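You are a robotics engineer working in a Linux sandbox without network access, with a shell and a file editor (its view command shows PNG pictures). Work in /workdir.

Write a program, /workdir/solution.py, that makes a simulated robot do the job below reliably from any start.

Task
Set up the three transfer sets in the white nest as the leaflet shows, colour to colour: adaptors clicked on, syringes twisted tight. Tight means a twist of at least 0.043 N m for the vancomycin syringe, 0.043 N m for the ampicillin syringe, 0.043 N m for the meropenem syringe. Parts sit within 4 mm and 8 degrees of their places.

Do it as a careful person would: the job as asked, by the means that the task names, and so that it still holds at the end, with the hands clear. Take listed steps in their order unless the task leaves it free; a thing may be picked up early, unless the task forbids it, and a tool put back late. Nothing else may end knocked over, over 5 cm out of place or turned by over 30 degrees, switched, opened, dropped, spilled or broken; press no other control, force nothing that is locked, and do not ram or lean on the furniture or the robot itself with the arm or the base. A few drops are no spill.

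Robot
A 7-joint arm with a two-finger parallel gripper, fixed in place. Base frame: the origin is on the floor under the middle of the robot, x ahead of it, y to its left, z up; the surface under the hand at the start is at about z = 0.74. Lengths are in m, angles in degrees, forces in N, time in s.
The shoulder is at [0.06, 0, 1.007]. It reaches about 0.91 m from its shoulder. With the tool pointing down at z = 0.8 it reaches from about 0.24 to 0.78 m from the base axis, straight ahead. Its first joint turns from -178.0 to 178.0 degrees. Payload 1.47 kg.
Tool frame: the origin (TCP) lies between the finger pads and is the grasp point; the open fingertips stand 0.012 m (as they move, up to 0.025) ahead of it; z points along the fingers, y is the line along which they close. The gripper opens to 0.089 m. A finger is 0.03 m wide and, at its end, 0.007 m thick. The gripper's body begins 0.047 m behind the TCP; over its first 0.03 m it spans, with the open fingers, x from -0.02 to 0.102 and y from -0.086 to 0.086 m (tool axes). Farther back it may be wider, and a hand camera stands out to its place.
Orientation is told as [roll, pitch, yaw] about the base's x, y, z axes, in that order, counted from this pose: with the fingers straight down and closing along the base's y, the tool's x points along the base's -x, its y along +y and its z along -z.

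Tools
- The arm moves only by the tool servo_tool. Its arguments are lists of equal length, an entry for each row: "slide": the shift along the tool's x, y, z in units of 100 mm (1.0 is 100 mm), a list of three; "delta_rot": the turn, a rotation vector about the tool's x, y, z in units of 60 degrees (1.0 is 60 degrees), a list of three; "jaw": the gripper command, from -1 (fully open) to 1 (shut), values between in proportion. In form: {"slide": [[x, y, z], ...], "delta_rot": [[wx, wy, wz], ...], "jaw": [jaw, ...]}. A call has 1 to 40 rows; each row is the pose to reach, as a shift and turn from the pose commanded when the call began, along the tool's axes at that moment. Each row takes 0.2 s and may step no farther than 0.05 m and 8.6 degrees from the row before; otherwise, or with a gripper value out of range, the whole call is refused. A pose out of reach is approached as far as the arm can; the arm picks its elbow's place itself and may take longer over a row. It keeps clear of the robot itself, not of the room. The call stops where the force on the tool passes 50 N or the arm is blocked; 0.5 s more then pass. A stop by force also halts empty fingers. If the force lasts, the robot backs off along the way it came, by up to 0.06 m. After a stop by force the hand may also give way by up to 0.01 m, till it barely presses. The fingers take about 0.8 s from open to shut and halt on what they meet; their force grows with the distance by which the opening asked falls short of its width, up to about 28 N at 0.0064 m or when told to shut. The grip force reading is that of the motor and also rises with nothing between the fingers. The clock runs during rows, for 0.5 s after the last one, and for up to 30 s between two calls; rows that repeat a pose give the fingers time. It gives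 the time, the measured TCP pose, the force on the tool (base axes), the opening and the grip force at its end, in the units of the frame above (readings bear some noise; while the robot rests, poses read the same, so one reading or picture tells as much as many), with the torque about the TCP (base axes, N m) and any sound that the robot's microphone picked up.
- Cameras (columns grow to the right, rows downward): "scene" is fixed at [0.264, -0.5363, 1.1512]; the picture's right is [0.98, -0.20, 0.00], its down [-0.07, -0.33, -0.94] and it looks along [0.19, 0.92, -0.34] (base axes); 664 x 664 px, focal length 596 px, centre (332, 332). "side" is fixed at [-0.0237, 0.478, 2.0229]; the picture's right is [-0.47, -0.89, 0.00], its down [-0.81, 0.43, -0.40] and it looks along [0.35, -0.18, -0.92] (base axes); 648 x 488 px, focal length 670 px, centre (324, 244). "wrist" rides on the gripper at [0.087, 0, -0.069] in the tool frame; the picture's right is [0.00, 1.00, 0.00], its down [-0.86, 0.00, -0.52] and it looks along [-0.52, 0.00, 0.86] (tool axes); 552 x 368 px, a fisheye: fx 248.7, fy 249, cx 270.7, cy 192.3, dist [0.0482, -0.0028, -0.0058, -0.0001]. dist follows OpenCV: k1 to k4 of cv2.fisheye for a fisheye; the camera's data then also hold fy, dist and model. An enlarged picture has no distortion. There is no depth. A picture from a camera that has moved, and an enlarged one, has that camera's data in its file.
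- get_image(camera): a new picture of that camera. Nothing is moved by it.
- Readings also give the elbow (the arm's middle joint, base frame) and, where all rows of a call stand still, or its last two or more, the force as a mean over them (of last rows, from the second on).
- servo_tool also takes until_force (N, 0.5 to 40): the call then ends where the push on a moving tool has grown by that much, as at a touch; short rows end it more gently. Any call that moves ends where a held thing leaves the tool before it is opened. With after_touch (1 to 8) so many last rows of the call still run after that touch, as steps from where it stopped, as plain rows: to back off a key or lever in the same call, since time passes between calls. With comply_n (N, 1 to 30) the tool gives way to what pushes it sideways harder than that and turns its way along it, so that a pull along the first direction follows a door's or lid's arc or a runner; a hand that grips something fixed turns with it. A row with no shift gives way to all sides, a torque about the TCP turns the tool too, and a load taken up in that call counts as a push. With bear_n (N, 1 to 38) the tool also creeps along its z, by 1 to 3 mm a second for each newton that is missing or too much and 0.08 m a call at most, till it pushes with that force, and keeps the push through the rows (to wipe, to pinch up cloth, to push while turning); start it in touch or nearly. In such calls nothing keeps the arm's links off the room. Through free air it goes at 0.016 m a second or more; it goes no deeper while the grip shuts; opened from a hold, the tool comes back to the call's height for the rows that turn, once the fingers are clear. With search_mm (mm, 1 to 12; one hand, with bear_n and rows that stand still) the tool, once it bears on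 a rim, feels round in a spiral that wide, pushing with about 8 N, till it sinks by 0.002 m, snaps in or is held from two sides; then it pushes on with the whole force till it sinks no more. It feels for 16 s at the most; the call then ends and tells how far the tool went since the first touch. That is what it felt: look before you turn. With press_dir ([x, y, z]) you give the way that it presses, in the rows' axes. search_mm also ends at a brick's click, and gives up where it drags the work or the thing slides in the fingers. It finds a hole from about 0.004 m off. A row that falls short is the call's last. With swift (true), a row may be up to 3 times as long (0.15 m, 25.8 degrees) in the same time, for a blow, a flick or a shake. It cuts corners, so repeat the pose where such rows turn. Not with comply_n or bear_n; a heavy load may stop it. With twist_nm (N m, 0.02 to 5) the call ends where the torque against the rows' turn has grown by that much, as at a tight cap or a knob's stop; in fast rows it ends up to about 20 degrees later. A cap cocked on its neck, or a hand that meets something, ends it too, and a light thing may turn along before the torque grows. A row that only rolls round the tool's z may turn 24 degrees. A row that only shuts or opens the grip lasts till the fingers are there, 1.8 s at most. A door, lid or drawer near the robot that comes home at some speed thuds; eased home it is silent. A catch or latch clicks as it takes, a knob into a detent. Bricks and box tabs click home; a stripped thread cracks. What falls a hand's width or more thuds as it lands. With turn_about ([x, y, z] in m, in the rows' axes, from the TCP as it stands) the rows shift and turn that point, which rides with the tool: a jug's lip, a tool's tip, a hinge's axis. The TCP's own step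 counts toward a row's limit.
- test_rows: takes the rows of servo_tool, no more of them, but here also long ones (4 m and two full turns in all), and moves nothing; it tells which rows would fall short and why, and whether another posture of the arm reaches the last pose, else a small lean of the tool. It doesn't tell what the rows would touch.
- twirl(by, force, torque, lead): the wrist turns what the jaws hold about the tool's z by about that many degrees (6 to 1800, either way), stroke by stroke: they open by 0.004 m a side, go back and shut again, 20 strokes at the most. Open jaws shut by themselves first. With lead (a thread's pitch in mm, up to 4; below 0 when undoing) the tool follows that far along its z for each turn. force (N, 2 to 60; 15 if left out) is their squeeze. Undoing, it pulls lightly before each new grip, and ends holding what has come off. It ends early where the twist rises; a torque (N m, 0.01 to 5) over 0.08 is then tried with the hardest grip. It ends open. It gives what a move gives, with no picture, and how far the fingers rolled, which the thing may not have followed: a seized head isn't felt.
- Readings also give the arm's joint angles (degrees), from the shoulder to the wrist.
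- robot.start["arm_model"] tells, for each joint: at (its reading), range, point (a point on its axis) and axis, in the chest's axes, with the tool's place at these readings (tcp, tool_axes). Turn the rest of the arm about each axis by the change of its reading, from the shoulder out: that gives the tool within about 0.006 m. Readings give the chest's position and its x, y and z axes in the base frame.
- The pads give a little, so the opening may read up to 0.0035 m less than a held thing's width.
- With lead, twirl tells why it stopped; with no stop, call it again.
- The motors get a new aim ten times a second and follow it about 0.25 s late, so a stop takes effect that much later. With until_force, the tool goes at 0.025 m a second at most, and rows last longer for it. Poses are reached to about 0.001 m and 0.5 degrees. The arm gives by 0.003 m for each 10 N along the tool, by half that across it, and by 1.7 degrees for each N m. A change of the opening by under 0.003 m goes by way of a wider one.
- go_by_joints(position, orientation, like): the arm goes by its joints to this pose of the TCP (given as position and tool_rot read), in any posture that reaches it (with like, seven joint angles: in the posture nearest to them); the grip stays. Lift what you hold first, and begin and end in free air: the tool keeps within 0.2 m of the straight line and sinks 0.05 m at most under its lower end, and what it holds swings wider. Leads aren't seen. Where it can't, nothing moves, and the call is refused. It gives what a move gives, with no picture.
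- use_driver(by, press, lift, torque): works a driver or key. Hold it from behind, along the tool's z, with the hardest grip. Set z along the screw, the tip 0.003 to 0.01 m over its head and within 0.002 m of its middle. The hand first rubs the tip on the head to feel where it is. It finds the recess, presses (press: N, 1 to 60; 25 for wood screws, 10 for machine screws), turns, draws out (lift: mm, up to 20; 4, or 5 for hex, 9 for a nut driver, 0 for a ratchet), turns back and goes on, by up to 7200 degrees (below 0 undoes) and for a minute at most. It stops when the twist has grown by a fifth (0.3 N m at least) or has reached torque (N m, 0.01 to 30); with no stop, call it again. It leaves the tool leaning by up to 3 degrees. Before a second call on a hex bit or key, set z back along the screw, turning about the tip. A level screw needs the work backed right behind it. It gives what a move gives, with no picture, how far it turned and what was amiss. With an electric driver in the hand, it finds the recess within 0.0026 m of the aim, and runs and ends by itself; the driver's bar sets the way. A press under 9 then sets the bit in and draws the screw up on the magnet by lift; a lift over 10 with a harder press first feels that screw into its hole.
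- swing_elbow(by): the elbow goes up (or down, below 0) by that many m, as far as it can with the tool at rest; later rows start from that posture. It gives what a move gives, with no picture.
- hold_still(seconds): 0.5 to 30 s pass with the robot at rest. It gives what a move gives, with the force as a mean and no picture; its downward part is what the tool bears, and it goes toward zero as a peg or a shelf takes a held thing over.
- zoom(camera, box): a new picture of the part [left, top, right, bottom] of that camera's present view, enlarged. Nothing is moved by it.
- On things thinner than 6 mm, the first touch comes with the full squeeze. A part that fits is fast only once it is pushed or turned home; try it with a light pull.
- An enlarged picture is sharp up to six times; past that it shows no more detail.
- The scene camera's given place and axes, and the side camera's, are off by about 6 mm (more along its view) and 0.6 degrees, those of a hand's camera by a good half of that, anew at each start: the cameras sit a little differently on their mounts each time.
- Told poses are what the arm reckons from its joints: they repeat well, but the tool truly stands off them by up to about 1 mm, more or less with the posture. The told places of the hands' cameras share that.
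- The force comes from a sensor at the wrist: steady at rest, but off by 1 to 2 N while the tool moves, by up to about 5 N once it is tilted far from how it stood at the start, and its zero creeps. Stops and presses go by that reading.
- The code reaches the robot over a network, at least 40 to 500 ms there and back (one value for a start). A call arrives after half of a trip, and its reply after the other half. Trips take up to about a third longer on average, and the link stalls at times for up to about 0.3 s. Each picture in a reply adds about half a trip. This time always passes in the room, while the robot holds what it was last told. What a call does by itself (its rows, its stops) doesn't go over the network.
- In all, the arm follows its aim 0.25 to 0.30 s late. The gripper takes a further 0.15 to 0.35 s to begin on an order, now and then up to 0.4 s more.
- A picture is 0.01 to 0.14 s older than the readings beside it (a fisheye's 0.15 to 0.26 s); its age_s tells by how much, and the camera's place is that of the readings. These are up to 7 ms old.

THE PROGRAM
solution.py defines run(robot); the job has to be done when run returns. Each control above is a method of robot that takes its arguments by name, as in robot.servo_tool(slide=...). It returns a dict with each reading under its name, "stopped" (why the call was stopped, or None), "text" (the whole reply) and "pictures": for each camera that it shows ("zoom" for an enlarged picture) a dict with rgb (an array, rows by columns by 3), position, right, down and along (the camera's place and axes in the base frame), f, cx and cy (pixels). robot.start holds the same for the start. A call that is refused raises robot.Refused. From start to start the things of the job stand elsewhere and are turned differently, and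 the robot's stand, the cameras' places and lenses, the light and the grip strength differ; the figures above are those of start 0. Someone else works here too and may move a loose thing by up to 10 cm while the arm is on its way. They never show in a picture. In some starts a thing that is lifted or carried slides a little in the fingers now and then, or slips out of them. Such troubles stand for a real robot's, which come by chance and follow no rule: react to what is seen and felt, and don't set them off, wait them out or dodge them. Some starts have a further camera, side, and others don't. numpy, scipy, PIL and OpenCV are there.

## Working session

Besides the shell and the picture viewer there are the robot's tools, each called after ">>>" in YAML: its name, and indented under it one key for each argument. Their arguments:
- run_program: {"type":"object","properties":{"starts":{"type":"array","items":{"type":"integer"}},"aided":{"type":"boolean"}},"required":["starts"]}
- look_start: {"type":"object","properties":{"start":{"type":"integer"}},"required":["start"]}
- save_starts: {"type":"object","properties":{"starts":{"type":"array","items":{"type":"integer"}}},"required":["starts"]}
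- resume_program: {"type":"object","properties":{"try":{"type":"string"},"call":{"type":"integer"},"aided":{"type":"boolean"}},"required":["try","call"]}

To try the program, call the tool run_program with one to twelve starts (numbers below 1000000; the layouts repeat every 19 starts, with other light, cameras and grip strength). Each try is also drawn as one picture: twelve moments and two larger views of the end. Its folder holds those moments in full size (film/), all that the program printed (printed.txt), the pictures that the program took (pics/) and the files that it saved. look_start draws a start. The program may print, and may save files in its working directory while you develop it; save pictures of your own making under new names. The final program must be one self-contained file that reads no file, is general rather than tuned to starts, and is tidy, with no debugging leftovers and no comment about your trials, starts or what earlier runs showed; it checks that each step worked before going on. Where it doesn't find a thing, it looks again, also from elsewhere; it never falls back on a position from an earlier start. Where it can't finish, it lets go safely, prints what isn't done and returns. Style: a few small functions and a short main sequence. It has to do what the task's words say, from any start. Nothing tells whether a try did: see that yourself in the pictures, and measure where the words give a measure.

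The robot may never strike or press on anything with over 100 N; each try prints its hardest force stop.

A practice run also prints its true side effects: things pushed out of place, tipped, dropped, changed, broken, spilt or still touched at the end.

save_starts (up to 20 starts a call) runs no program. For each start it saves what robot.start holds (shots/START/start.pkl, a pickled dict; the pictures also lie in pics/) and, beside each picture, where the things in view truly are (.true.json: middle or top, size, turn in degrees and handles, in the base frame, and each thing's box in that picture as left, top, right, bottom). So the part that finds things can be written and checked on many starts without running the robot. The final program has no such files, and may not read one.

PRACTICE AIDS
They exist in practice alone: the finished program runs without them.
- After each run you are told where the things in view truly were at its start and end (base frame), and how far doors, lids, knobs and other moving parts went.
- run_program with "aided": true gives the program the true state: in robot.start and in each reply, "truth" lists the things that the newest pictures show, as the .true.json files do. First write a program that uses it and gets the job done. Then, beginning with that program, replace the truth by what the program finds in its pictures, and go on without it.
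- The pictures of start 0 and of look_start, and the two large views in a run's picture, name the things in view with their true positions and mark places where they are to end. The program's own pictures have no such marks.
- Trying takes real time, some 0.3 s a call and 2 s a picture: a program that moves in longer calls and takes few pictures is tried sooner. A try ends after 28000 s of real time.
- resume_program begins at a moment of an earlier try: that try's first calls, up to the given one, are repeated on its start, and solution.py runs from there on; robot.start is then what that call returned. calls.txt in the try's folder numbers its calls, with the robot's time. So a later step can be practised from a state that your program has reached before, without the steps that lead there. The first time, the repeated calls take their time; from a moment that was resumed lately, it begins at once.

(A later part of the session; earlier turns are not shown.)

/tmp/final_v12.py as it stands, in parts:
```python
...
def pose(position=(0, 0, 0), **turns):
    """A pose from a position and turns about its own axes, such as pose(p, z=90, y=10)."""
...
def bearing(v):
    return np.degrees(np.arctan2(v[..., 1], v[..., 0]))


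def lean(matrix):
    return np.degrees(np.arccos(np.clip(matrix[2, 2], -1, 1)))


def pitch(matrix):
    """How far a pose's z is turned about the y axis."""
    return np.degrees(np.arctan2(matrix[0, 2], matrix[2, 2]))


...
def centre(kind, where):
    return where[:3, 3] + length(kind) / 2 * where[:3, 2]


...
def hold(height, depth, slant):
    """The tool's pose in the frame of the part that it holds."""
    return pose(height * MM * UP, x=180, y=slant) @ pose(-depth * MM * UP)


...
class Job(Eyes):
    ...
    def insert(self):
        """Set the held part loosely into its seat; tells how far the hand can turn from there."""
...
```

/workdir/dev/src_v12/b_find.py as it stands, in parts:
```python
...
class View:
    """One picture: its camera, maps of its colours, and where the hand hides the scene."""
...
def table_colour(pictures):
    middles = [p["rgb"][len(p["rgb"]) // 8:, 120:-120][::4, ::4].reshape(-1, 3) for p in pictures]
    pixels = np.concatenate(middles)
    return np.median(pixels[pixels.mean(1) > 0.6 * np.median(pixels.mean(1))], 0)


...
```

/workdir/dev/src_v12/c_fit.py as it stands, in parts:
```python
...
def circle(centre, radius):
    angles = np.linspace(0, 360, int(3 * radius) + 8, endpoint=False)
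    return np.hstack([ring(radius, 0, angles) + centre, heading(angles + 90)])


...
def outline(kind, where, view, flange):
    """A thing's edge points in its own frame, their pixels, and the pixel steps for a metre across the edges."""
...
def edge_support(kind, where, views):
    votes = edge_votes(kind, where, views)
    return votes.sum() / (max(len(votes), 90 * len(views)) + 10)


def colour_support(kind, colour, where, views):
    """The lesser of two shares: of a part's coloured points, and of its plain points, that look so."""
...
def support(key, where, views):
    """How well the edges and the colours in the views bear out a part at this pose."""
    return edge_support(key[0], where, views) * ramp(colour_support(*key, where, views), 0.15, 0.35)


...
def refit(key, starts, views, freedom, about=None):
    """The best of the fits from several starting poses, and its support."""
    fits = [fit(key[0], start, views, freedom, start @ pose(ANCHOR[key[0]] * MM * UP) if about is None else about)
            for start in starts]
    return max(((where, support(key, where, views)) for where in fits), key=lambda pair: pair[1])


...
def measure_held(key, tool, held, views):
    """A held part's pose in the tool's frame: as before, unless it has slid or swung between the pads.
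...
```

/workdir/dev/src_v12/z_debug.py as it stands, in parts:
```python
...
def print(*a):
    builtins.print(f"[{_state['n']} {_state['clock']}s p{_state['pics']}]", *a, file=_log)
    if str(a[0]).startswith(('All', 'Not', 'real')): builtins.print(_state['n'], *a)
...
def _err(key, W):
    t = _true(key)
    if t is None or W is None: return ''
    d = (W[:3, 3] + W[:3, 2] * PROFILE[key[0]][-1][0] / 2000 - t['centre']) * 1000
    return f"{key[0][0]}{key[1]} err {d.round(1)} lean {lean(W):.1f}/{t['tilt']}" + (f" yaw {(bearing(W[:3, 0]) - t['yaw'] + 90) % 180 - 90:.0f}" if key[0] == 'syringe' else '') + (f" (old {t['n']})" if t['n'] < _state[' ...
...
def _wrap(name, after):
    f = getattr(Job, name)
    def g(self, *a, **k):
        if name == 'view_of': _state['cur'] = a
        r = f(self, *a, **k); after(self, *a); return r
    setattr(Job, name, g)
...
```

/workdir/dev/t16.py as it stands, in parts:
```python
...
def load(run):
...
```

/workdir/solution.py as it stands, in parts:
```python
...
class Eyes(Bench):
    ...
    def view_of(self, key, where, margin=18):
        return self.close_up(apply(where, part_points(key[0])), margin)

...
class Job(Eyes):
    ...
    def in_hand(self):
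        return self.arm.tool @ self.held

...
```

View /tmp/m.png

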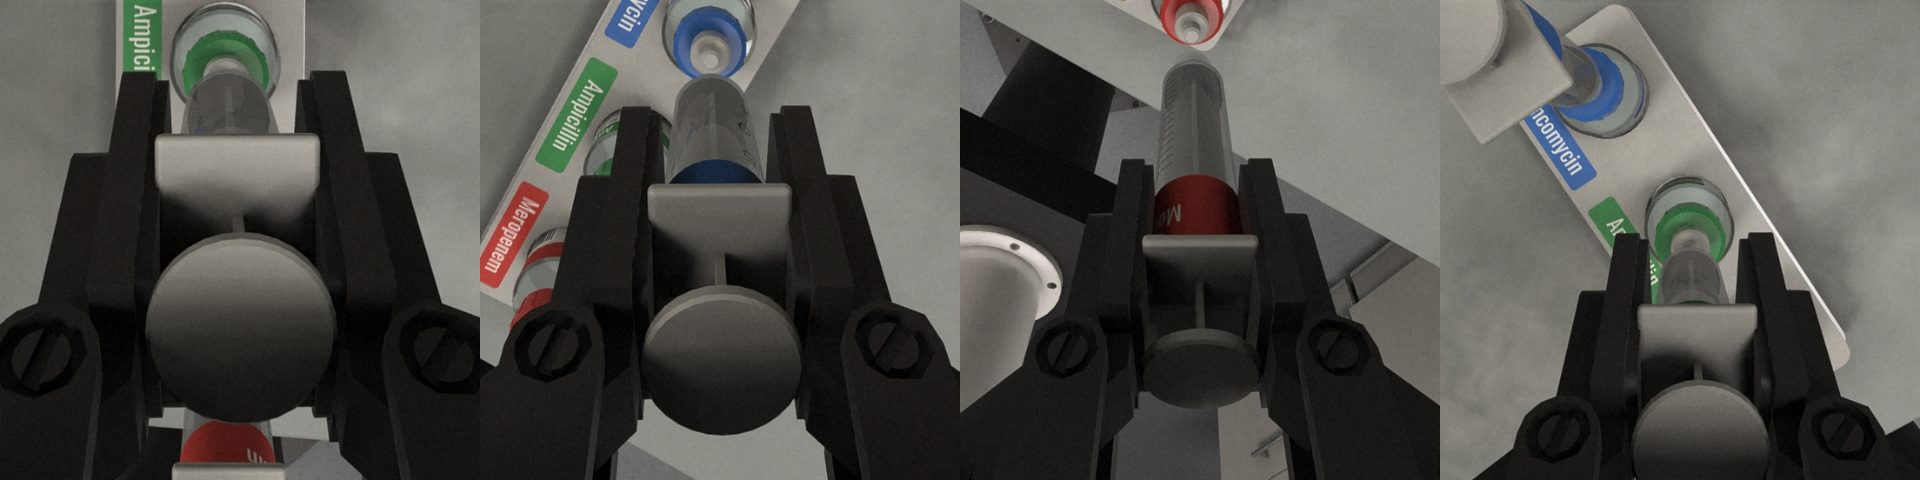

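```bash
cd /workdir && sed -n 1,110p src/b_find.py; cat runs/045_start171/pics/000_wrist.json; cat dev/t26.py | head -50
```

```text
# ---------------------------------------------------------------- pictures

BOARD, BRIGHT, DARK, CREAM, SEEN, OWN = 3, 4, 5, 6, 7, 8


class View:
    """One picture: its camera, maps of its colours, and where the hand hides the scene."""

    def __init__(self, picture, white, mount, tool=None, opening=None):
        self.camera = {key: value for key, value in picture.items() if key != "rgb"}
        self.axes = np.array([picture["right"], picture["down"], picture["along"]])
        self.eye, self.mount, self.tool = np.array(picture["position"]), mount, tool
        self.rgb = cv2.GaussianBlur((picture["rgb"] / white).astype(np.float32), (0, 0), 0.6)
        red, green, blue = np.log(self.rgb + 0.1).transpose(2, 0, 1)
        a, b, light = red - green, blue - green, np.log(self.rgb.mean(2) + 0.01)
        glare = 0.25 * ramp(light, -0.05, 0.1) * ramp(b - a, 0.2, 0.35) * (b > 0)
        seen = self.unhidden(opening, light < -0.8)
        maps = [ramp(b + glare, 0.14, 0.26) * ramp(b + 0.5 * a + glare, 0.07, 0.14) * ramp(a, 0.15, 0.05),
                ramp(np.minimum(-a, -b), 0.1, 0.26), ramp(a, 0.2, 0.5),
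                ramp(np.hypot(a + 0.24, b - 0.16), 0.17, 0.09), ramp(light, 0.03, 0.25), ramp(light, -0.15, -0.45),
                ramp(a - b, 0.03, 0.07) * ramp(np.hypot(a, b), 0.2, 0.14) * ramp(light, -0.1, 0.1), seen]
        self.maps = np.dstack([(255 * m * seen).astype(np.uint8) for m in maps])

    def project(self, points):
        """Pixel columns and rows of points; the mount corrects the camera's given place."""
        turn = Rotation.from_rotvec(self.mount[3:]).as_matrix() @ self.axes
        v = points @ turn.T.astype(points.dtype) + (self.mount[:3] - turn @ self.eye).astype(points.dtype)
        x, y, z, c = v[..., 0], v[..., 1], v[..., 2], self.camera
        if c.get("model") == "fisheye":
            across = np.sqrt(x * x + y * y) + 1e-9
            angle = np.minimum(np.arctan2(across, z), 1.5)
            square, k = angle * angle, c["dist"]
            scale = angle * (1 + square * (k[0] + square * (k[1] + square * (k[2] + square * k[3])))) / across
        else:
            scale = 1 / np.maximum(z, 0.005)
        return np.stack([c["cx"] - 0.5 + c["f"] * scale * x, c["cy"] - 0.5 + c.get("fy", c["f"]) * scale * y], -1)

    def unhidden(self, opening, black):
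        seen = np.zeros(black.shape, np.uint8)
        seen[2:-2, 2:-2] = 1
        inside = seen.copy()
        if self.camera.get("model") == "fisheye":
            rows, columns = np.indices(seen.shape)
            seen[np.hypot(columns - self.camera["cx"], rows - self.camera["cy"]) > 265] = 0
        if self.tool is not None:
            margin = 1.5 if self.mount.any() else 4
            for i, (low, high) in enumerate(hand_boxes(opening)[:9]):
                points = apply(self.tool, box_points(np.array(low) - margin, np.array(high) + margin, 15))
                cv2.fillConvexPoly(inside if i < 8 else seen, cv2.convexHull(self.project(points).astype(np.int32)), 0)
        return seen & (inside | (cv2.dilate(black.astype(np.uint8), np.ones((5, 5), np.uint8)) == 0))

    def without_cloths(self):
        """Leave out patches of colour that are far too large for a part."""
        for colour in range(3):
            patch = (self.maps[..., colour] > 60).astype(np.uint8)
            patch = cv2.morphologyEx(cv2.medianBlur(patch, 7), cv2.MORPH_OPEN, np.ones((29, 29), np.uint8))
            self.maps[cv2.dilate(patch, np.ones((25, 25), np.uint8)) > 0, colour] = 0
        return self

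    def without(self, things, channels=slice(None)):
        """Leave out what is covered by things, each given by its points."""
        cover = np.zeros(self.maps.shape[:2], np.uint8)
        for points in things:
            cv2.fillConvexPoly(cover, cv2.convexHull(self.project(points).clip(-9999, 9999).astype(np.int32)), 1)
        self.maps[cover > 0, channels] = 0
        return self

    def pixels(self, points):
        """Indices of the pixels that show these points; points out of view land on the unseen border."""
        height, width = self.maps.shape[:2]
        at = self.project(points.astype(np.float32)) + 0.5
        return np.clip(at[..., 1], 0, height - 1).astype(int), np.clip(at[..., 0], 0, width - 1).astype(int)


def table_colour(pictures):
    middles = [p["rgb"][len(p["rgb"]) // 8:, 120:-120][::4, ::4].reshape(-1, 3) for p in pictures]
    pixels = np.concatenate(middles)
    return np.median(pixels[pixels.mean(1) > 0.6 * np.median(pixels.mean(1))], 0)


# ---------------------------------------------------------------- finding things by their colours

ANY, SIDE, TOP = 0, 1, 2
FAN, ROUND, FLANKS = (-50, -25, 0, 25, 50), range(0, 360, 60), (-90, 90)
HOLES = np.array([(-75, 6, 31), (0, 6, 31), (75, 6, 31)])


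def leaflet_face(across, up):
    """Points of the leaflet's sloping front, by their place across it and their height."""
    points = grid(across, [0], up)
    return points + np.outer(points[:, 2], [0, 0.505, 0]) - [0, 96.5, 0]


# What a thing looks like: (points, map, weight, from where they show). A negative weight expects
# the colour to be absent. On round parts, x points toward the camera.
MARKS = {
    "vial": [(ring(7.5, 73, ROUND), OWN, 0.35, TOP), (ring(10, 68, FAN), OWN, 0.3, SIDE), (ring(21, 40, FAN), OWN, 0.5, SIDE),
             (ring(17, 55, FAN), OWN, -0.3, ANY), (ring(15, 70, (-90, 90, -120, 120)), OWN, -0.3, ANY),
             (ring(21, 20, FAN), OWN, -0.2, SIDE), (ring(27, 40, FLANKS), OWN, -0.2, ANY)],
    "adaptor": [(ring(11.5, 16, (-90, -45, 0, 45, 90)), OWN, 0.5, TOP), (ring(14, 8, (-65, -30, 0, 30, 65)), OWN, 0.5, SIDE),
                (ring(3, 29, ROUND), OWN, -0.4, TOP), (ring(20, 8, FLANKS), OWN, -0.3, ANY), (ring(19, -3, FAN), OWN, -0.3, ANY),
                (ring(2, 30, ROUND), DARK, -0.1, ANY)],
    "syringe": [(ring(10.5, 78, FAN), OWN, 0.45, SIDE), (ring(10.5, 86, FAN), OWN, 0.35, SIDE), (ring(16, 82, FLANKS), OWN, -0.4, ANY),
                (ring(10.5, 60, FAN), OWN, -0.3, SIDE), (ring(5, 113, ROUND), OWN, -0.3, ANY), (ring(5, 113, ROUND), BRIGHT, 0.3, TOP),
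                (ring(4, 18, ROUND), DARK, 0.25, SIDE), (ring(17, 18, FLANKS), DARK, -0.2, SIDE)],
    "nest": [(grid([x - 26, x - 13, x, x + 13, x + 26], [-33, -23], [31]), i, 0.4, ANY) for i, x in enumerate(HOLES[:, 0])]
            + [(grid([x - 25, x, x + 25], [-43, -14], [31]), i, -0.3, ANY) for i, x in enumerate(HOLES[:, 0])]
            + [(grid([-105, -37, 37, 105], [-12, 10, 32], [31]), BRIGHT, 0.2, ANY)],
    "board": [(grid(range(-100, 101, 25), [-80, -40, 0, 40, 92], [6]), BOARD, 0.8, ANY), (grid([-100, 100], [-92], [6]), BOARD, 0.2, ANY),
{"position": [0.1723, 0.4285, 1.0976], "right": [0.0002, 1.0, -0.0004], "down": [0.8564, 0.0, 0.5162], "along": [0.5162, -0.0004, -0.8564], "f": 248.7, "cx": 270.7, "cy": 192.3, "fy": 249.0, "dist": [0.0482, -0.0028, -0.0058, -0.0001], "model": "fisheye", "age_s": 0.203}from sv import *
for run,k,a,b in [('035_start73',('adaptor',0),230,320),('035_start74',('adaptor',1),245,330),('033_start47',('adaptor',1),228,310)]:
    last=None
    for s in shots(run):
        T={key(t['name']):t for t in s['truth'] or []}
        if a<=s['n']<=b and k in T:
            row=(T[k]['centre'],T[k]['tilt'],T[k]['yaw'])
            if row!=last: print(run,s['n'],row); last=row
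```

```bash
cd /workdir && cat > dev/t27.py <<'EOF'
import sys,json,cv2,numpy as np
sys.path.insert(0,'/workdir')
import importlib.util
spec=importlib.util.spec_from_file_location('S','/tmp/final_v12.py'); S=importlib.util.module_from_spec(spec); spec.loader.exec_module(S)
np.set_printoptions(precision=4,suppress=True,linewidth=200)
R='/workdir/runs/045_start171/pics/'
cam=np.array([[0,1,0],[-0.8564,0,-0.5162],[-0.5162,0,0.8564]])  # rows right, down, along in the tool frame
def tool(n):
    j=json.load(open(R+f'{n}_zoom.json')); A=np.array([j['right'],j['down'],j['along']])
    T=np.eye(4); T[:3,:3]=A.T@cam; T[:3,3]=np.array(j['position'])-T[:3,:3]@np.array([0.087,0,-0.069]); return T
for n in (517,520,524,535,536): 
    T=tool(n); print(n,T[:3,3],T[:3,2],180-S.lean(T),S.bearing(T[:3,2]))
T=tool(524)@S.pose((0,0,0.07))
true=S.pose((0.717,0.473,0.740),z=-167)
H=np.linalg.inv(T)@true; print('held at grasp by truth',H[:3,3],S.pitch(H), 'nominal',np.linalg.inv(S.hold(87,10,30))[:3,3],np.linalg.inv(S.hold(87,10,-30))[:3,3])
T=S.pose((0.4668,0.0165,0.9413)); T[:3,:3]=S.Rotation.from_euler('xyz',[0.1,27.1,150.9],degrees=True).as_matrix()@S.FINGERS_DOWN
print('held at touch (centre)',(np.linalg.inv(T)@S.pose((0.464,0.018,0.908)))[:3,3],'at grasp',S.centre('syringe',H))
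print('believed',(np.linalg.inv(T)@S.pose((0.468,0.016,0.846+0.057)))[:3,3])
EOF
python3 dev/t27.py
```

```text
517 [0.6853 0.4513 0.925 ] [ 0.2752  0.1995 -0.9403] 19.894479251186084 35.93428654412233
520 [0.6848 0.4522 0.9254] [ 0.2774  0.2    -0.9397] 20.00027821574355 35.79816137399026
524 [0.6778 0.4654 0.8964] [ 0.4826  0.1052 -0.8694] 29.60991733608452 12.30009164576825
535 [0.4619 0.0155 0.9773] [ 0.5029  0.0434 -0.8632] 30.32449010542331 4.933844825059989
536 [0.4619 0.0155 0.9773] [ 0.5029  0.0434 -0.8632] 30.32449010542331 4.933844825059989
held at grasp by truth [-0.0425  0.0007  0.0858] 150.39693666542502 nominal [-0.0435 -0.      0.0853] [ 0.0435 -0.      0.0853]
held at touch (centre) [-0.018   0.      0.0282] at grasp [-0.0144  0.0008  0.0362]
believed [-0.0163 -0.0002  0.0347]
```

```bash
cd /workdir && cat > dev/t28.py <<'EOF'
exec(open('/workdir/dev/t27.py').read().split("for n in (517")[0])
def pic(f):
    j=json.load(open(f+'.json')); j['rgb']=cv2.imread(f+'.png')[...,::-1].copy(); return j
def toolof(j):
    A=np.array([j['right'],j['down'],j['along']]); T=np.eye(4); T[:3,:3]=A.T@cam; T[:3,3]=np.array(j['position'])-T[:3,:3]@np.array([0.087,0,-0.069]); return T
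import glob
white=S.table_colour([pic(f[:-4]) for f in sorted(glob.glob(R+'0[0-4]*_wrist.png'))[1:]])
mount=np.array([1e-9,0,0,0,0,0])
ims=[]
for f,key,sl in [(R+'535_zoom',('syringe',1),30),('/workdir/runs/046_start171/pics/544_zoom',('syringe',1),30),(R+'428_zoom',('syringe',0),20),(R+'322_zoom',('syringe',2),0)]:
    p=pic(f); T=toolof(p); v=S.View(p,white,mount,T,0.021)
    print(f,'slant',180-S.lean(T))
    held=np.linalg.inv(S.hold(87,10,sl)); 
    if held[0,3]>0: held=np.linalg.inv(S.hold(87,10,-sl))
    w0=T@held
    starts=[w0@S.pose((dx/1000,0,dz/1000)) for dx in range(-9,10,3) for dz in range(-9,10,3)]
    best,b=S.refit(key,starts,[v],(3,2,3,1,4,2))
    H=np.linalg.inv(T)@best
    print(' nominal centre',S.centre('syringe',held),'support',round(S.support(key,w0,[v]),2),round(S.edge_support('syringe',w0,[v]),2),'\n free centre',S.centre('syringe',H),S.pitch(H),'support',round(b,2),round(S.edge_support('syringe',best,[v]),2), 'colour',S.colour_support(*key,best,[v]))
    H2=S.measure_held(key,T,held,[v]); print(' program',S.centre('syringe',H2),S.pitch(H2))
    im=p['rgb'].copy()
    for w,c in ((w0,(255,0,0)),(best,(255,255,0))):
        for q in S.outline('syringe',w,v,True)[1]: cv2.circle(im,tuple(int(x) for x in q),2,c,-1)
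    ims.append(cv2.resize(im,(480,480)))
cv2.imwrite('/tmp/m.png',np.hstack(ims)[...,::-1])
EOF
python3 dev/t28.py
```

```text
/workdir/runs/045_start171/pics/535_zoom slant 30.32449010542331
 nominal centre [-0.015 -0.     0.036] support 0.04 0.04 
 free centre [-0.013   0.0014  0.0328] 155.01729398636272 support 0.52 0.52 colour 1.0
 program [-0.009   0.0006  0.0388] 164.15020393288597
/workdir/runs/046_start171/pics/544_zoom slant 26.999253386638173
 nominal centre [-0.015 -0.     0.036] support 0.01 0.01 
 free centre [-0.0145  0.0018  0.0285] 155.0924653959231 support 0.37 0.37 colour 0.6
 program [-0.0159  0.0004  0.0355] 160.11414813257846
/workdir/runs/045_start171/pics/428_zoom slant 19.9983952124808
 nominal centre [-0.0103 -0.      0.0382] support 0.11 0.11 
 free centre [-0.0112  0.0019  0.0313] 159.8008027465942 support 0.44 0.44 colour 1.0
 program [-0.0103 -0.      0.0382] 160.0
/workdir/runs/045_start171/pics/322_zoom slant 0.6878399039172791
 nominal centre [ 0.   -0.    0.04] support 0.1 0.1 
 free centre [0.0015 0.0029 0.0355] 177.3141165585672 support 0.69 0.69 colour 0.8
 program [ 0.   -0.    0.04] 180.0
```

View /tmp/m.png

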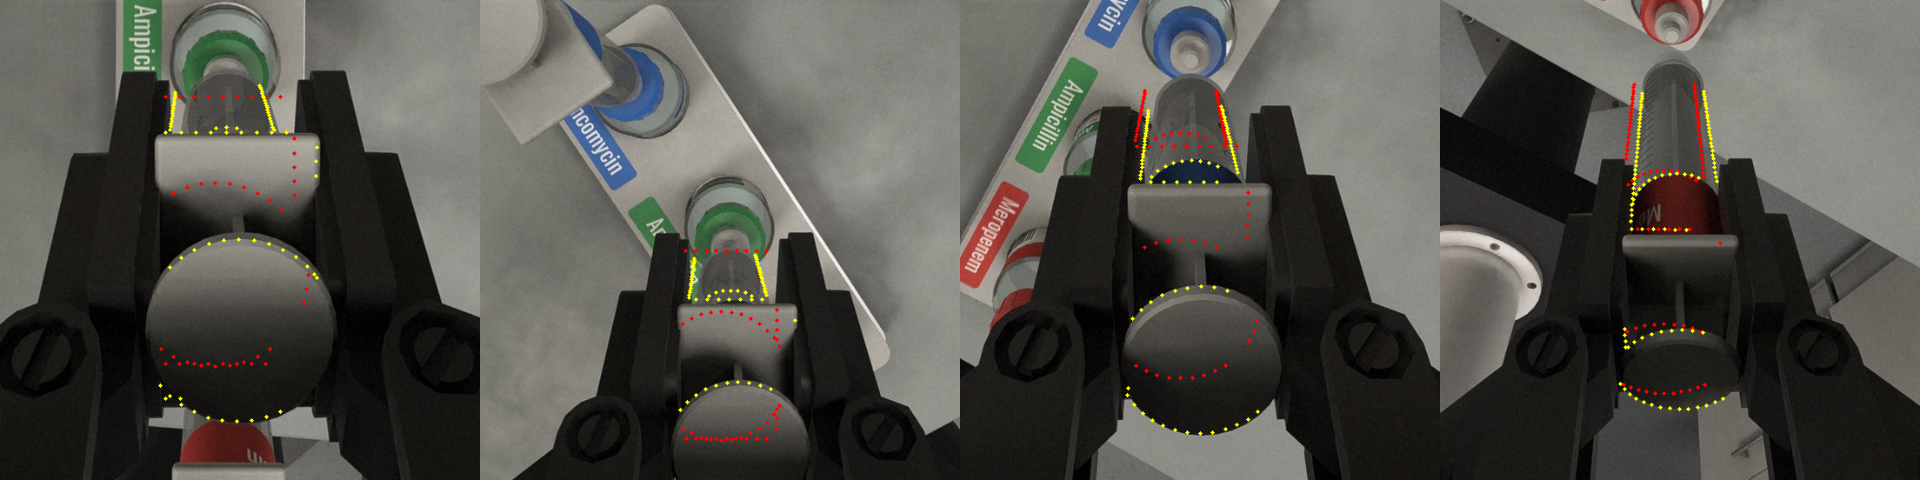

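```bash
cd /workdir && python3 - <<'EOF'
import glob,re
for f in sorted(glob.glob('runs/0[2-4]*/log.txt')):
    L=open(f).read().split('\n')
    for i,l in enumerate(L):
        m=re.search(r"grasp \('syringe', (\d)\) \S+ \((\d+), ",l)
        if m and 25<=int(m.group(2))<=38:
            out=[]
            for x in L[i+1:i+25]:
                x=re.sub(r'^\[.*?\]\s*','',x)
                if x.startswith(('in hand','touch gap','search gap','HOLD','caught','Looking')): out.append(re.sub(r" q \[.*",'',x)[:70])
                if x.startswith('stroke'): out.append(x[:22]); break
            print(f.split('/')[1],m.group(1),m.group(2),' | '.join(out))
EOF
ls runs/0[3-4]*/log.txt | wc -l
```

```text
033_start38 1 30 in hand 0.27 [-0.  0.  0.] -0.1 | HOLD s1 err [ 0.1  0.6 -0.7] lean 0.2/0 yaw 0 | touch gap -8.079330143262453e-05 | stroke 34 6 twist 0.01
033_start57 1 30 in hand 0.27 [ 0.1 -0.   0. ] 0.2 | HOLD s1 err [ 0.5 -0.3 -1. ] lean 0.2/0 yaw 0 | touch gap -0.00011717652101450593 | stroke 34 6 twist 0.00
035_start76 1 30 in hand 0.18 [0.2 0.  0. ] 0.4 | HOLD s1 err [ 1.8 -0.1 -0.2] lean 0.2/1 yaw 1 | touch gap 0.00018219091077698035 | stroke 34 6 twist 0.00
48
```

```bash
cd /workdir && cat >> src/z_debug.py <<'EOF'
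def _peek(tag):
    def after(s, *a):
        if s.key and s.key[0] == 'syringe' and s.turned[s.key] == 0:
            s.view_of(s.key, s.in_hand(), 24); print('  PEEK', tag, _err(s.key, s.in_hand()), 'held', s.held[:3, 3], round(pitch(s.held), 1), 'F', s.arm.force - s.arm.free_force, 'tool', s.arm.tool[:3, 3])
    return after
_wrap('lower', _peek('touch'))
_wrap('take', _peek('lift'))
EOF
sh dev/build.sh && tail -8 solution.py
```

```text
    finally: print(f'real {time.time() - t0:.0f} cpu {time.process_time():.0f}')
def _peek(tag):
    def after(s, *a):
        if s.key and s.key[0] == 'syringe' and s.turned[s.key] == 0:
            s.view_of(s.key, s.in_hand(), 24); print('  PEEK', tag, _err(s.key, s.in_hand()), 'held', s.held[:3, 3], round(pitch(s.held), 1), 'F', s.arm.force - s.arm.free_force, 'tool', s.arm.tool[:3, 3])
    return after
_wrap('lower', _peek('touch'))
_wrap('take', _peek('lift'))
```

>>> run_program:
  starts: [171,152,190]
  aided: true

```text
start 171: the program ran to its end; ended at 1197 s after 660 calls; force stops 0; side effects: none; picture: runs/047_start171/film.png
truly, at the start (base frame, m): vial nest middle [0.468, 0.022, 0.755], turned -176.0 degrees; open vancomycin vial middle [0.429, 0.159, 0.776], turned -133.0 degrees; open ampicillin vial middle [0.428, 0.531, 0.776], turned -113.0 degrees; open meropenem vial middle [0.551, 0.163, 0.776], turned -167.0 degrees; blue vial adaptor middle [0.333, 0.262, 0.758], turned -158.0 degrees; vancomycin syringe middle [0.625, 0.53, 0.797], turned 11.0 degrees; green vial adaptor middle [0.422, 0.423, 0.764], turned 21.0 degrees; ampicillin syringe middle [0.717, 0.473, 0.797], turned -167.0 degrees; red vial adaptor middle [0.634, 0.315, 0.761], turned 115.0 degrees;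 meropenem syringe middle [0.464, 0.314, 0.803], turned -169.0 degrees; transfer set board middle [0.52, 0.375, 0.763], turned -90.0 degrees
truly, at the end (base frame, m): vial nest middle [0.468, 0.022, 0.755], turned -176.0 degrees; open vancomycin vial middle [0.544, 0.022, 0.787], turned 84.0 degrees; open ampicillin vial middle [0.469, 0.015, 0.787], turned 122.0 degrees; open meropenem vial middle [0.393, 0.01, 0.787], turned 55.0 degrees; blue vial adaptor middle [0.544, 0.022, 0.832], turned 42.0 degrees; vancomycin syringe middle [0.544, 0.021, 0.9], turned -176.0 degrees; green vial adaptor middle [0.469, 0.016, 0.832], turned -125.0 degrees; ampicillin syringe middle [0.469, 0.016, 0.9], turned 4.0 degrees; red vial adaptor middle [0.393, 0.01, 0.832], turned -169.0 degrees; meropenem syringe middle [0.393, 0.01, 0.9], turned 5.0 degrees; transfer batch leaflet middle [0.762, 0.141, 0.873], turned -90.0 degrees
660 All three sets are fitted and tight.
660 real 2116 cpu 158

start 152: the program ran to its end; ended at 1317 s after 737 calls; force stops 0; side effects: none; picture: runs/047_start152/film.png
truly, at the start (base frame, m): vial nest middle [0.468, 0.022, 0.755], turned -176.0 degrees; open vancomycin vial middle [0.429, 0.159, 0.776], turned -133.0 degrees; open ampicillin vial middle [0.428, 0.531, 0.776], turned -113.0 degrees; open meropenem vial middle [0.551, 0.163, 0.776], turned -167.0 degrees; blue vial adaptor middle [0.333, 0.262, 0.758], turned -158.0 degrees; vancomycin syringe middle [0.625, 0.53, 0.797], turned 11.0 degrees; green vial adaptor middle [0.422, 0.423, 0.764], turned 21.0 degrees; ampicillin syringe middle [0.717, 0.473, 0.797], turned -167.0 degrees; red vial adaptor middle [0.634, 0.315, 0.761], turned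 115.0 degrees; meropenem syringe middle [0.464, 0.314, 0.803], turned -169.0 degrees; transfer batch leaflet middle [0.762, 0.141, 0.873], turned -90.0 degrees; transfer set board middle [0.52, 0.375, 0.763], turned -90.0 degrees
truly, at the end (base frame, m): vial nest middle [0.468, 0.022, 0.755], turned -176.0 degrees; open vancomycin vial middle [0.544, 0.022, 0.787], turned 85.0 degrees; open ampicillin vial middle [0.468, 0.015, 0.787], turned 104.0 degrees; open meropenem vial middle [0.394, 0.01, 0.787], turned 71.0 degrees; blue vial adaptor middle [0.544, 0.022, 0.832], turned 42.0 degrees; vancomycin syringe middle [0.544, 0.022, 0.9], turned -176.0 degrees; green vial adaptor middle [0.468, 0.015, 0.832], turned -112.0 degrees; ampicillin syringe middle [0.468, 0.016, 0.9], turned 4.0 degrees; red vial adaptor middle [0.394, 0.01, 0.832], turned -174.0 degrees; meropenem syringe middle [0.394, 0.01, 0.9], turned 4.0 degrees; transfer batch leaflet middle [0.762, 0.141, 0.873], turned -90.0 degrees
737 All three sets are fitted and tight.
737 real 2374 cpu 169

start 190: the program ran to its end; ended at 1160 s after 589 calls; force stops 0; side effects: none; picture: runs/047_start190/film.png
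truly, at the start (base frame, m): vial nest middle [0.468, 0.022, 0.755], turned -176.0 degrees; open vancomycin vial middle [0.429, 0.159, 0.776], turned -133.0 degrees; open ampicillin vial middle [0.428, 0.531, 0.776], turned -113.0 degrees; open meropenem vial middle [0.551, 0.163, 0.776], turned -167.0 degrees; blue vial adaptor middle [0.333, 0.262, 0.758], turned -158.0 degrees; vancomycin syringe middle [0.625, 0.53, 0.797], turned 11.0 degrees; green vial adaptor middle [0.422, 0.423, 0.764], turned 21.0 degrees; ampicillin syringe middle [0.717, 0.473, 0.797], turned -167.0 degrees; red vial adaptor middle [0.634, 0.315, 0.761], turned 115.0 degrees; meropenem syringe middle [0.464, 0.314, 0.803], turned -169.0 degrees; transfer set board middle [0.52, 0.375, 0.763], turned -90.0 degrees
truly, at the end (base frame, m): vial nest middle [0.468, 0.022, 0.755], turned -176.0 degrees; open vancomycin vial middle [0.544, 0.022, 0.787], turned 82.0 degrees; open ampicillin vial middle [0.469, 0.016, 0.787], turned 121.0 degrees; open meropenem vial middle [0.394, 0.01, 0.787], turned 53.0 degrees; blue vial adaptor middle [0.544, 0.022, 0.832], turned 43.0 degrees; vancomycin syringe middle [0.544, 0.022, 0.9], turned -175.0 degrees; green vial adaptor middle [0.469, 0.016, 0.832], turned -113.0 degrees; ampicillin syringe middle [0.469, 0.016, 0.9], turned 5.0 degrees; red vial adaptor middle [0.394, 0.01, 0.832], turned -179.0 degrees; meropenem syringe middle [0.394, 0.01, 0.9], turned 5.0 degrees; transfer batch leaflet middle [0.762, 0.141, 0.873], turned -90.0 degrees
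589 All three sets are fitted and tight.
589 real 1998 cpu 123
```

```bash
cd /workdir && cp /tmp/final_v12.py solution.py; for r in 171 152 190; do echo "=== $r"; grep -n -A28 "grasp ('syringe', 1)" runs/047_start$r/log.txt | sed 's/ q \[.*//' | cut -c1-220 | grep -v -E 'nest votes|moved|backing' | head -60; done
```

```text
=== 171
199:[554 1003.8s p123]    grasp ('syringe', 1) 0.93 (30, 0.021)
200-[558 1009.9s p124]    hover 0.61
201-[564 1019.7s p124]   TAKEN s1 err [-0.7 -0.4 -0.7] lean 0.7/0 yaw -0 w 0.0209 held [-0.0435  0.      0.0857] 149.9
202-[565 1019.7s p125]   PEEK lift s1 err [-0.7 -0.4 -0.7] lean 0.7/1 yaw -0 held [-0.0435  0.      0.0857] 149.9 F [ 0.1  0.3 -0.4] tool [0.712  0.4728 0.8853]
203-[569 1026.3s p126]    in hand 0.3 [0. 0. 0.] 0.1
204-[569 1026.3s p126]   HOLD s1 err [-0.5  0.3 -0.9] lean 0.3/0 yaw 0
205-[574 1033.7s p128]   PEEK touch s1 err [-0.6 -0.1 -0.2] lean 0.2/0 yaw 0 held [-0.0435  0.      0.0857] 149.9 F [-0.1  0.2  0.2] tool [0.4632 0.0145 0.9418]
206-[574 1033.7s p128]    touch gap -0.00021408851815862828
207-[578 1042.7s p128]    stroke 34 6 twist 0.044 34 [-0.7 -0.4  6.3] None [ 0.0974 -0.622  -0.6318]
210-[588 1055.4s p132]   INSPECT s1 err [-0.5  0.2 -0.3] lean 0.5/0 yaw -1
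211-[598 1079.7s p132]    stroke 146 16 twist 0.02 180 [-0.2  1.  14.9] None [-0.0801 -0.8347 -1.4061]
212-[607 1099.6s p132]    stroke 154 16 twist 0.01 334 [ 0.7  0.2 16.3] None [ 0.7695 -0.1325 -1.1933]
213-[616 1119.9s p132]    stroke 26 16 twist 0.02 359 [-0.8 -0.2 17. ] None [ 0.3524  0.1156 -0.2946]
214-[625 1139.5s p132]    stroke 154 16 twist 0.11 513 [ 0.   0.1 16.7] None [ 0.1565 -0.0966 -0.6746]
215-[634 1159.5s p132]    stroke 26 16 twist 0.109 539 [-1.   0.6 17. ] None [ 0.3629 -0.0653 -0.1934]
216-[634 1159.5s p132] The green syringe is tight: the last twist was 0.109 N m.
219-[643 1168.5s p136]   INSPECT s1 err [-0.3 -0.6 -0.3] lean 0.1/0 yaw 0
222-[651 1179.8s p140]   INSPECT s0 err [-0.6  0.3 -0.3] lean 0.1/0 yaw 0
225-[659 1191.5s p144]   INSPECT s2 err [ 0.4 -0.5  0.3] lean 0.2/0 yaw -0
226-[660 1196.7s p144] All three sets are fitted and tight.
227-[660 1196.7s p144] real 2116 cpu 158
=== 152
165:[492 894.5s p103]    grasp ('syringe', 1) 0.93 (30, 0.021)
166-[496 900.6s p104]    hover 0.67
167-[502 910.6s p104]   TAKEN s1 err [ 0.5  0.2 -0.1] lean 0.1/0 yaw -0 w 0.0209 held [-0.0434  0.      0.0854] 149.9
168-[503 910.6s p105]   PEEK lift s1 err [ 0.5  0.2 -0.1] lean 0.1/0 yaw -0 held [-0.0434  0.      0.0854] 149.9 F [ 0.   0.  -0.5] tool [0.7124 0.4721 0.8856]
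169-[507 917.0s p106]    in hand 0.43 [15.2  1.7  0.6] 8.6
170-[507 917.0s p106]   HOLD s1 err [ 6.4  0.7 -0.7] lean 8.8/0 yaw 1
171-[510 921.9s p107]    in hand 0.23 [-0.  -0.1 -5.7] -0.1
172-[510 921.9s p107]   HOLD s1 err [ 6.   2.  -1.5] lean 0.3/9 yaw 1
173-[518 934.0s p109]   PEEK touch s1 err [ 6.3  2.5 -1.4] lean 0.3/9 yaw 1 held [-0.0299 -0.0007  0.0926] 158.6 F [0.1 0.1 0. ] tool [0.4626 0.0159 0.9307]
174-[519 934.0s p110]    in hand 0.37 [9.6 2.2 0.5] 5.3
175-[519 934.0s p110]   HOLD s1 err [10.8  3.6 -1.1] lean 5.2/9 yaw -0
176-[524 942.7s p111]    in hand 0.11 [ 0.1 -0.2 -0. ] -0.1
177-[524 942.7s p111]   HOLD s1 err [ 9.3  6.1 -1.9] lean 0.3/14 yaw -1
178-[530 952.3s p113]   PEEK touch s1 err [ 9.   5.5 -2.2] lean 0.3/14 yaw -1 held [-0.0206  0.0003  0.0956] 163.8 F [ 0.1  0.  -0.1] tool [0.4634 0.0129 0.9304]
179-[531 952.3s p114]    in hand 0.26 [-0.  -0.1 -6.8] -0.1
180-[531 952.3s p114]   HOLD s1 err [ 9.   5.5 -2.2] lean 0.3/14 yaw -1
181-[531 952.3s p114]    touch gap -0.013225744281698315
182-[535 958.5s p116]    caught 0.0723985 0.20440184
183-[536 960.2s p116] Looking again: the green syringe did not go into its place.
184-[541 977.6s p117]    in hand 0.18 [-0.1 -0.1  0.2] -0.1
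185-[541 977.6s p117]   HOLD s1 err [10.2  2.2 -1.8] lean 0.3/14 yaw -1
186-[545 985.1s p118]   PEEK touch s1 err [10.3  2.3 -2. ] lean 0.2/14 yaw -1 held [-0.0206  0.0003  0.0956] 163.8 F [0.  0.3 0.5] tool [0.5785 0.1387 0.8356]
187-[547 988.9s p118]   PARKED
188-[586 1032.9s p131] board 0.87
189-[586 1032.9s p131] leaflet 0.68
190-[586 1032.9s p131] nest 0.72
192-[586 1032.9s p131] syringe 1 0.68 2952
193-[599 1057.2s p134]    nest support 0.89
--
213:[618 1093.0s p140]    grasp ('syringe', 1) 3.93 (90, 0.021)
214-[622 1101.2s p141]    hover 0.58
215-[628 1111.1s p141]   TAKEN s1 err [ 0.2 -0.6  0.6] lean 90.5/90 yaw 0 w 0.0213 held [-0.0279  0.      0.0217] 89.8
216-[629 1111.1s p142]   PEEK lift s1 err [ 0.2 -0.6  0.6] lean 90.5/90 yaw 0 held [-0.0279  0.      0.0217] 89.8 F [ 0.2  0.3 -0.5] tool [0.579  0.1615 0.8226]
217-[634 1122.5s p143]    in hand 0.7 [0.  0.3 0.1] 0.4
218-[634 1122.5s p143]   HOLD s1 err [ 0.4 -0.6  0.3] lean 0.4/0 yaw -1
219-[642 1134.4s p145]   PEEK touch s1 err [ 0.  -0.7 -0.6] lean 0.3/0 yaw -1 held [-0.0279  0.      0.022 ] 90.2 F [-0.2 -0.3  0.1] tool [ 0.4705 -0.0055  0.8743]
220-[642 1134.4s p145]    touch gap 0.0004386461348667714
221-[646 1142.5s p145]    stroke 0 6 twist -0.043 0 [ 0.8 -0.6  5.3] None [-0.4018  0.3899  0.1828]
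224-[656 1157.0s p149]   INSPECT s1 err [ 0.   0.4 -0. ] lean 0.4/0 yaw -0
225-[666 1181.8s p149]    stroke 154 16 twist 0.008 154 [-0.1  1.  13.7] None [ 0.892   0.2698 -1.5786]
226-[675 1201.1s p149]    stroke 26 16 twist 0.011 180 [-0.1 -0.5 16.8] None [ 1.1107  0.167  -0.3869]
227-[684 1221.1s p149]    stroke 154 16 twist 0.009 334 [-1.9  0.8 17. ] None [ 0.0253 -0.386  -1.1957]
228-[693 1240.9s p149]    stroke 27 16 twist 0.0 360 [-1.7  0.  17.8] None [-0.463   0.2056 -0.7952]
229-[702 1260.3s p149]    stroke 154 16 twist 0.1 514 [-0.3 -0.3 17.4] None [ 0.5259 -0.6173 -0.9875]
230-[711 1279.9s p149]    stroke 27 16 twist 0.131 540 [-0.7 -0.3 17.9] None [ 1.0447 -0.3508 -0.6866]
231-[711 1279.9s p149] The green syringe is tight: the last twist was 0.131 N m.
234-[720 1288.8s p153]   INSPECT s1 err [ 0.2 -0.5 -0.5] lean 0.3/0 yaw -0
237-[728 1300.4s p157]   INSPECT s0 err [ 0.  -0.3 -0.3] lean 0.3/0 yaw 0
240-[736 1311.5s p161]   INSPECT s2 err [-0.2  0.1 -0.2] lean 0.1/0 yaw 1
241-[737 1316.4s p161] All three sets are fitted and tight.
=== 190
159:[481 944.2s p102]    grasp ('syringe', 1) 0.93 (30, 0.021)
160-[485 952.6s p103]    hover 0.6
161-[491 963.8s p103]   TAKEN s1 err [-0.4  0.3 -0.6] lean 0.3/0 yaw 1 w 0.0209 held [-0.0435  0.      0.0853] 149.9
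162-[492 963.8s p104]   PEEK lift s1 err [-0.4  0.3 -0.6] lean 0.3/0 yaw 1 held [-0.0435  0.      0.0853] 149.9 F [0.2 0.  0. ] tool [0.7118 0.4733 0.885 ]
163-[496 971.0s p105]    in hand 0.29 [0.1 0.  0. ] 0.1
164-[496 971.0s p105]   HOLD s1 err [-0.3 -0.2 -0.6] lean 0.2/0 yaw 1
165-[503 981.9s p107]   PEEK touch s1 err [ 0.1  0.6 -0.6] lean 0.4/0 yaw 0 held [-0.0435  0.      0.0853] 149.9 F [-0.2 -0.2  0.2] tool [0.4632 0.0165 0.941 ]
166-[503 981.9s p107]    touch gap -0.0006182401415157912
167-[507 991.7s p107]    stroke 34 6 twist 0.025 34 [-0.8 -0.5  6.2] None [-0.2085  0.154  -0.1473]
170-[517 1005.4s p111]   INSPECT s1 err [-0.4  0.4 -0.1] lean 0.5/1 yaw 0
171-[527 1035.0s p111]    stroke 146 16 twist 0.01 180 [-0.6 -0.2 17.3] None [ 0.2143 -0.0638 -1.2971]
172-[536 1055.5s p111]    stroke 154 16 twist 0.011 334 [-2.3  0.1 17.9] None [ 0.2043 -0.3236 -1.4942]
173-[545 1076.3s p111]    stroke 26 16 twist 0.02 359 [-1.9  0.3 17.8] None [ 0.3501  0.1664 -0.0909]
174-[554 1096.8s p111]    stroke 154 16 twist 0.129 513 [-0.4  0.4 18.7] None [ 1.3267 -0.6741 -0.8846]
175-[563 1117.8s p111]    stroke 26 16 twist 0.14 539 [-0.4 -0.4 17.6] None [ 1.3727 -0.1965 -0.4955]
176-[563 1117.8s p111] The green syringe is tight: the last twist was 0.140 N m.
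179-[572 1127.9s p115]   INSPECT s1 err [-0.8  0.1 -0.2] lean 0.6/1 yaw 1
182-[580 1140.8s p119]   INSPECT s0 err [-0.1  0.6  0.3] lean 0.3/0 yaw 1
185-[588 1153.8s p123]   INSPECT s2 err [-0.6  0.5 -0.3] lean 0.5/0 yaw 0
186-[589 1159.5s p123] All three sets are fitted and tight.
187-[589 1159.5s p123] real 1998 cpu 123
```

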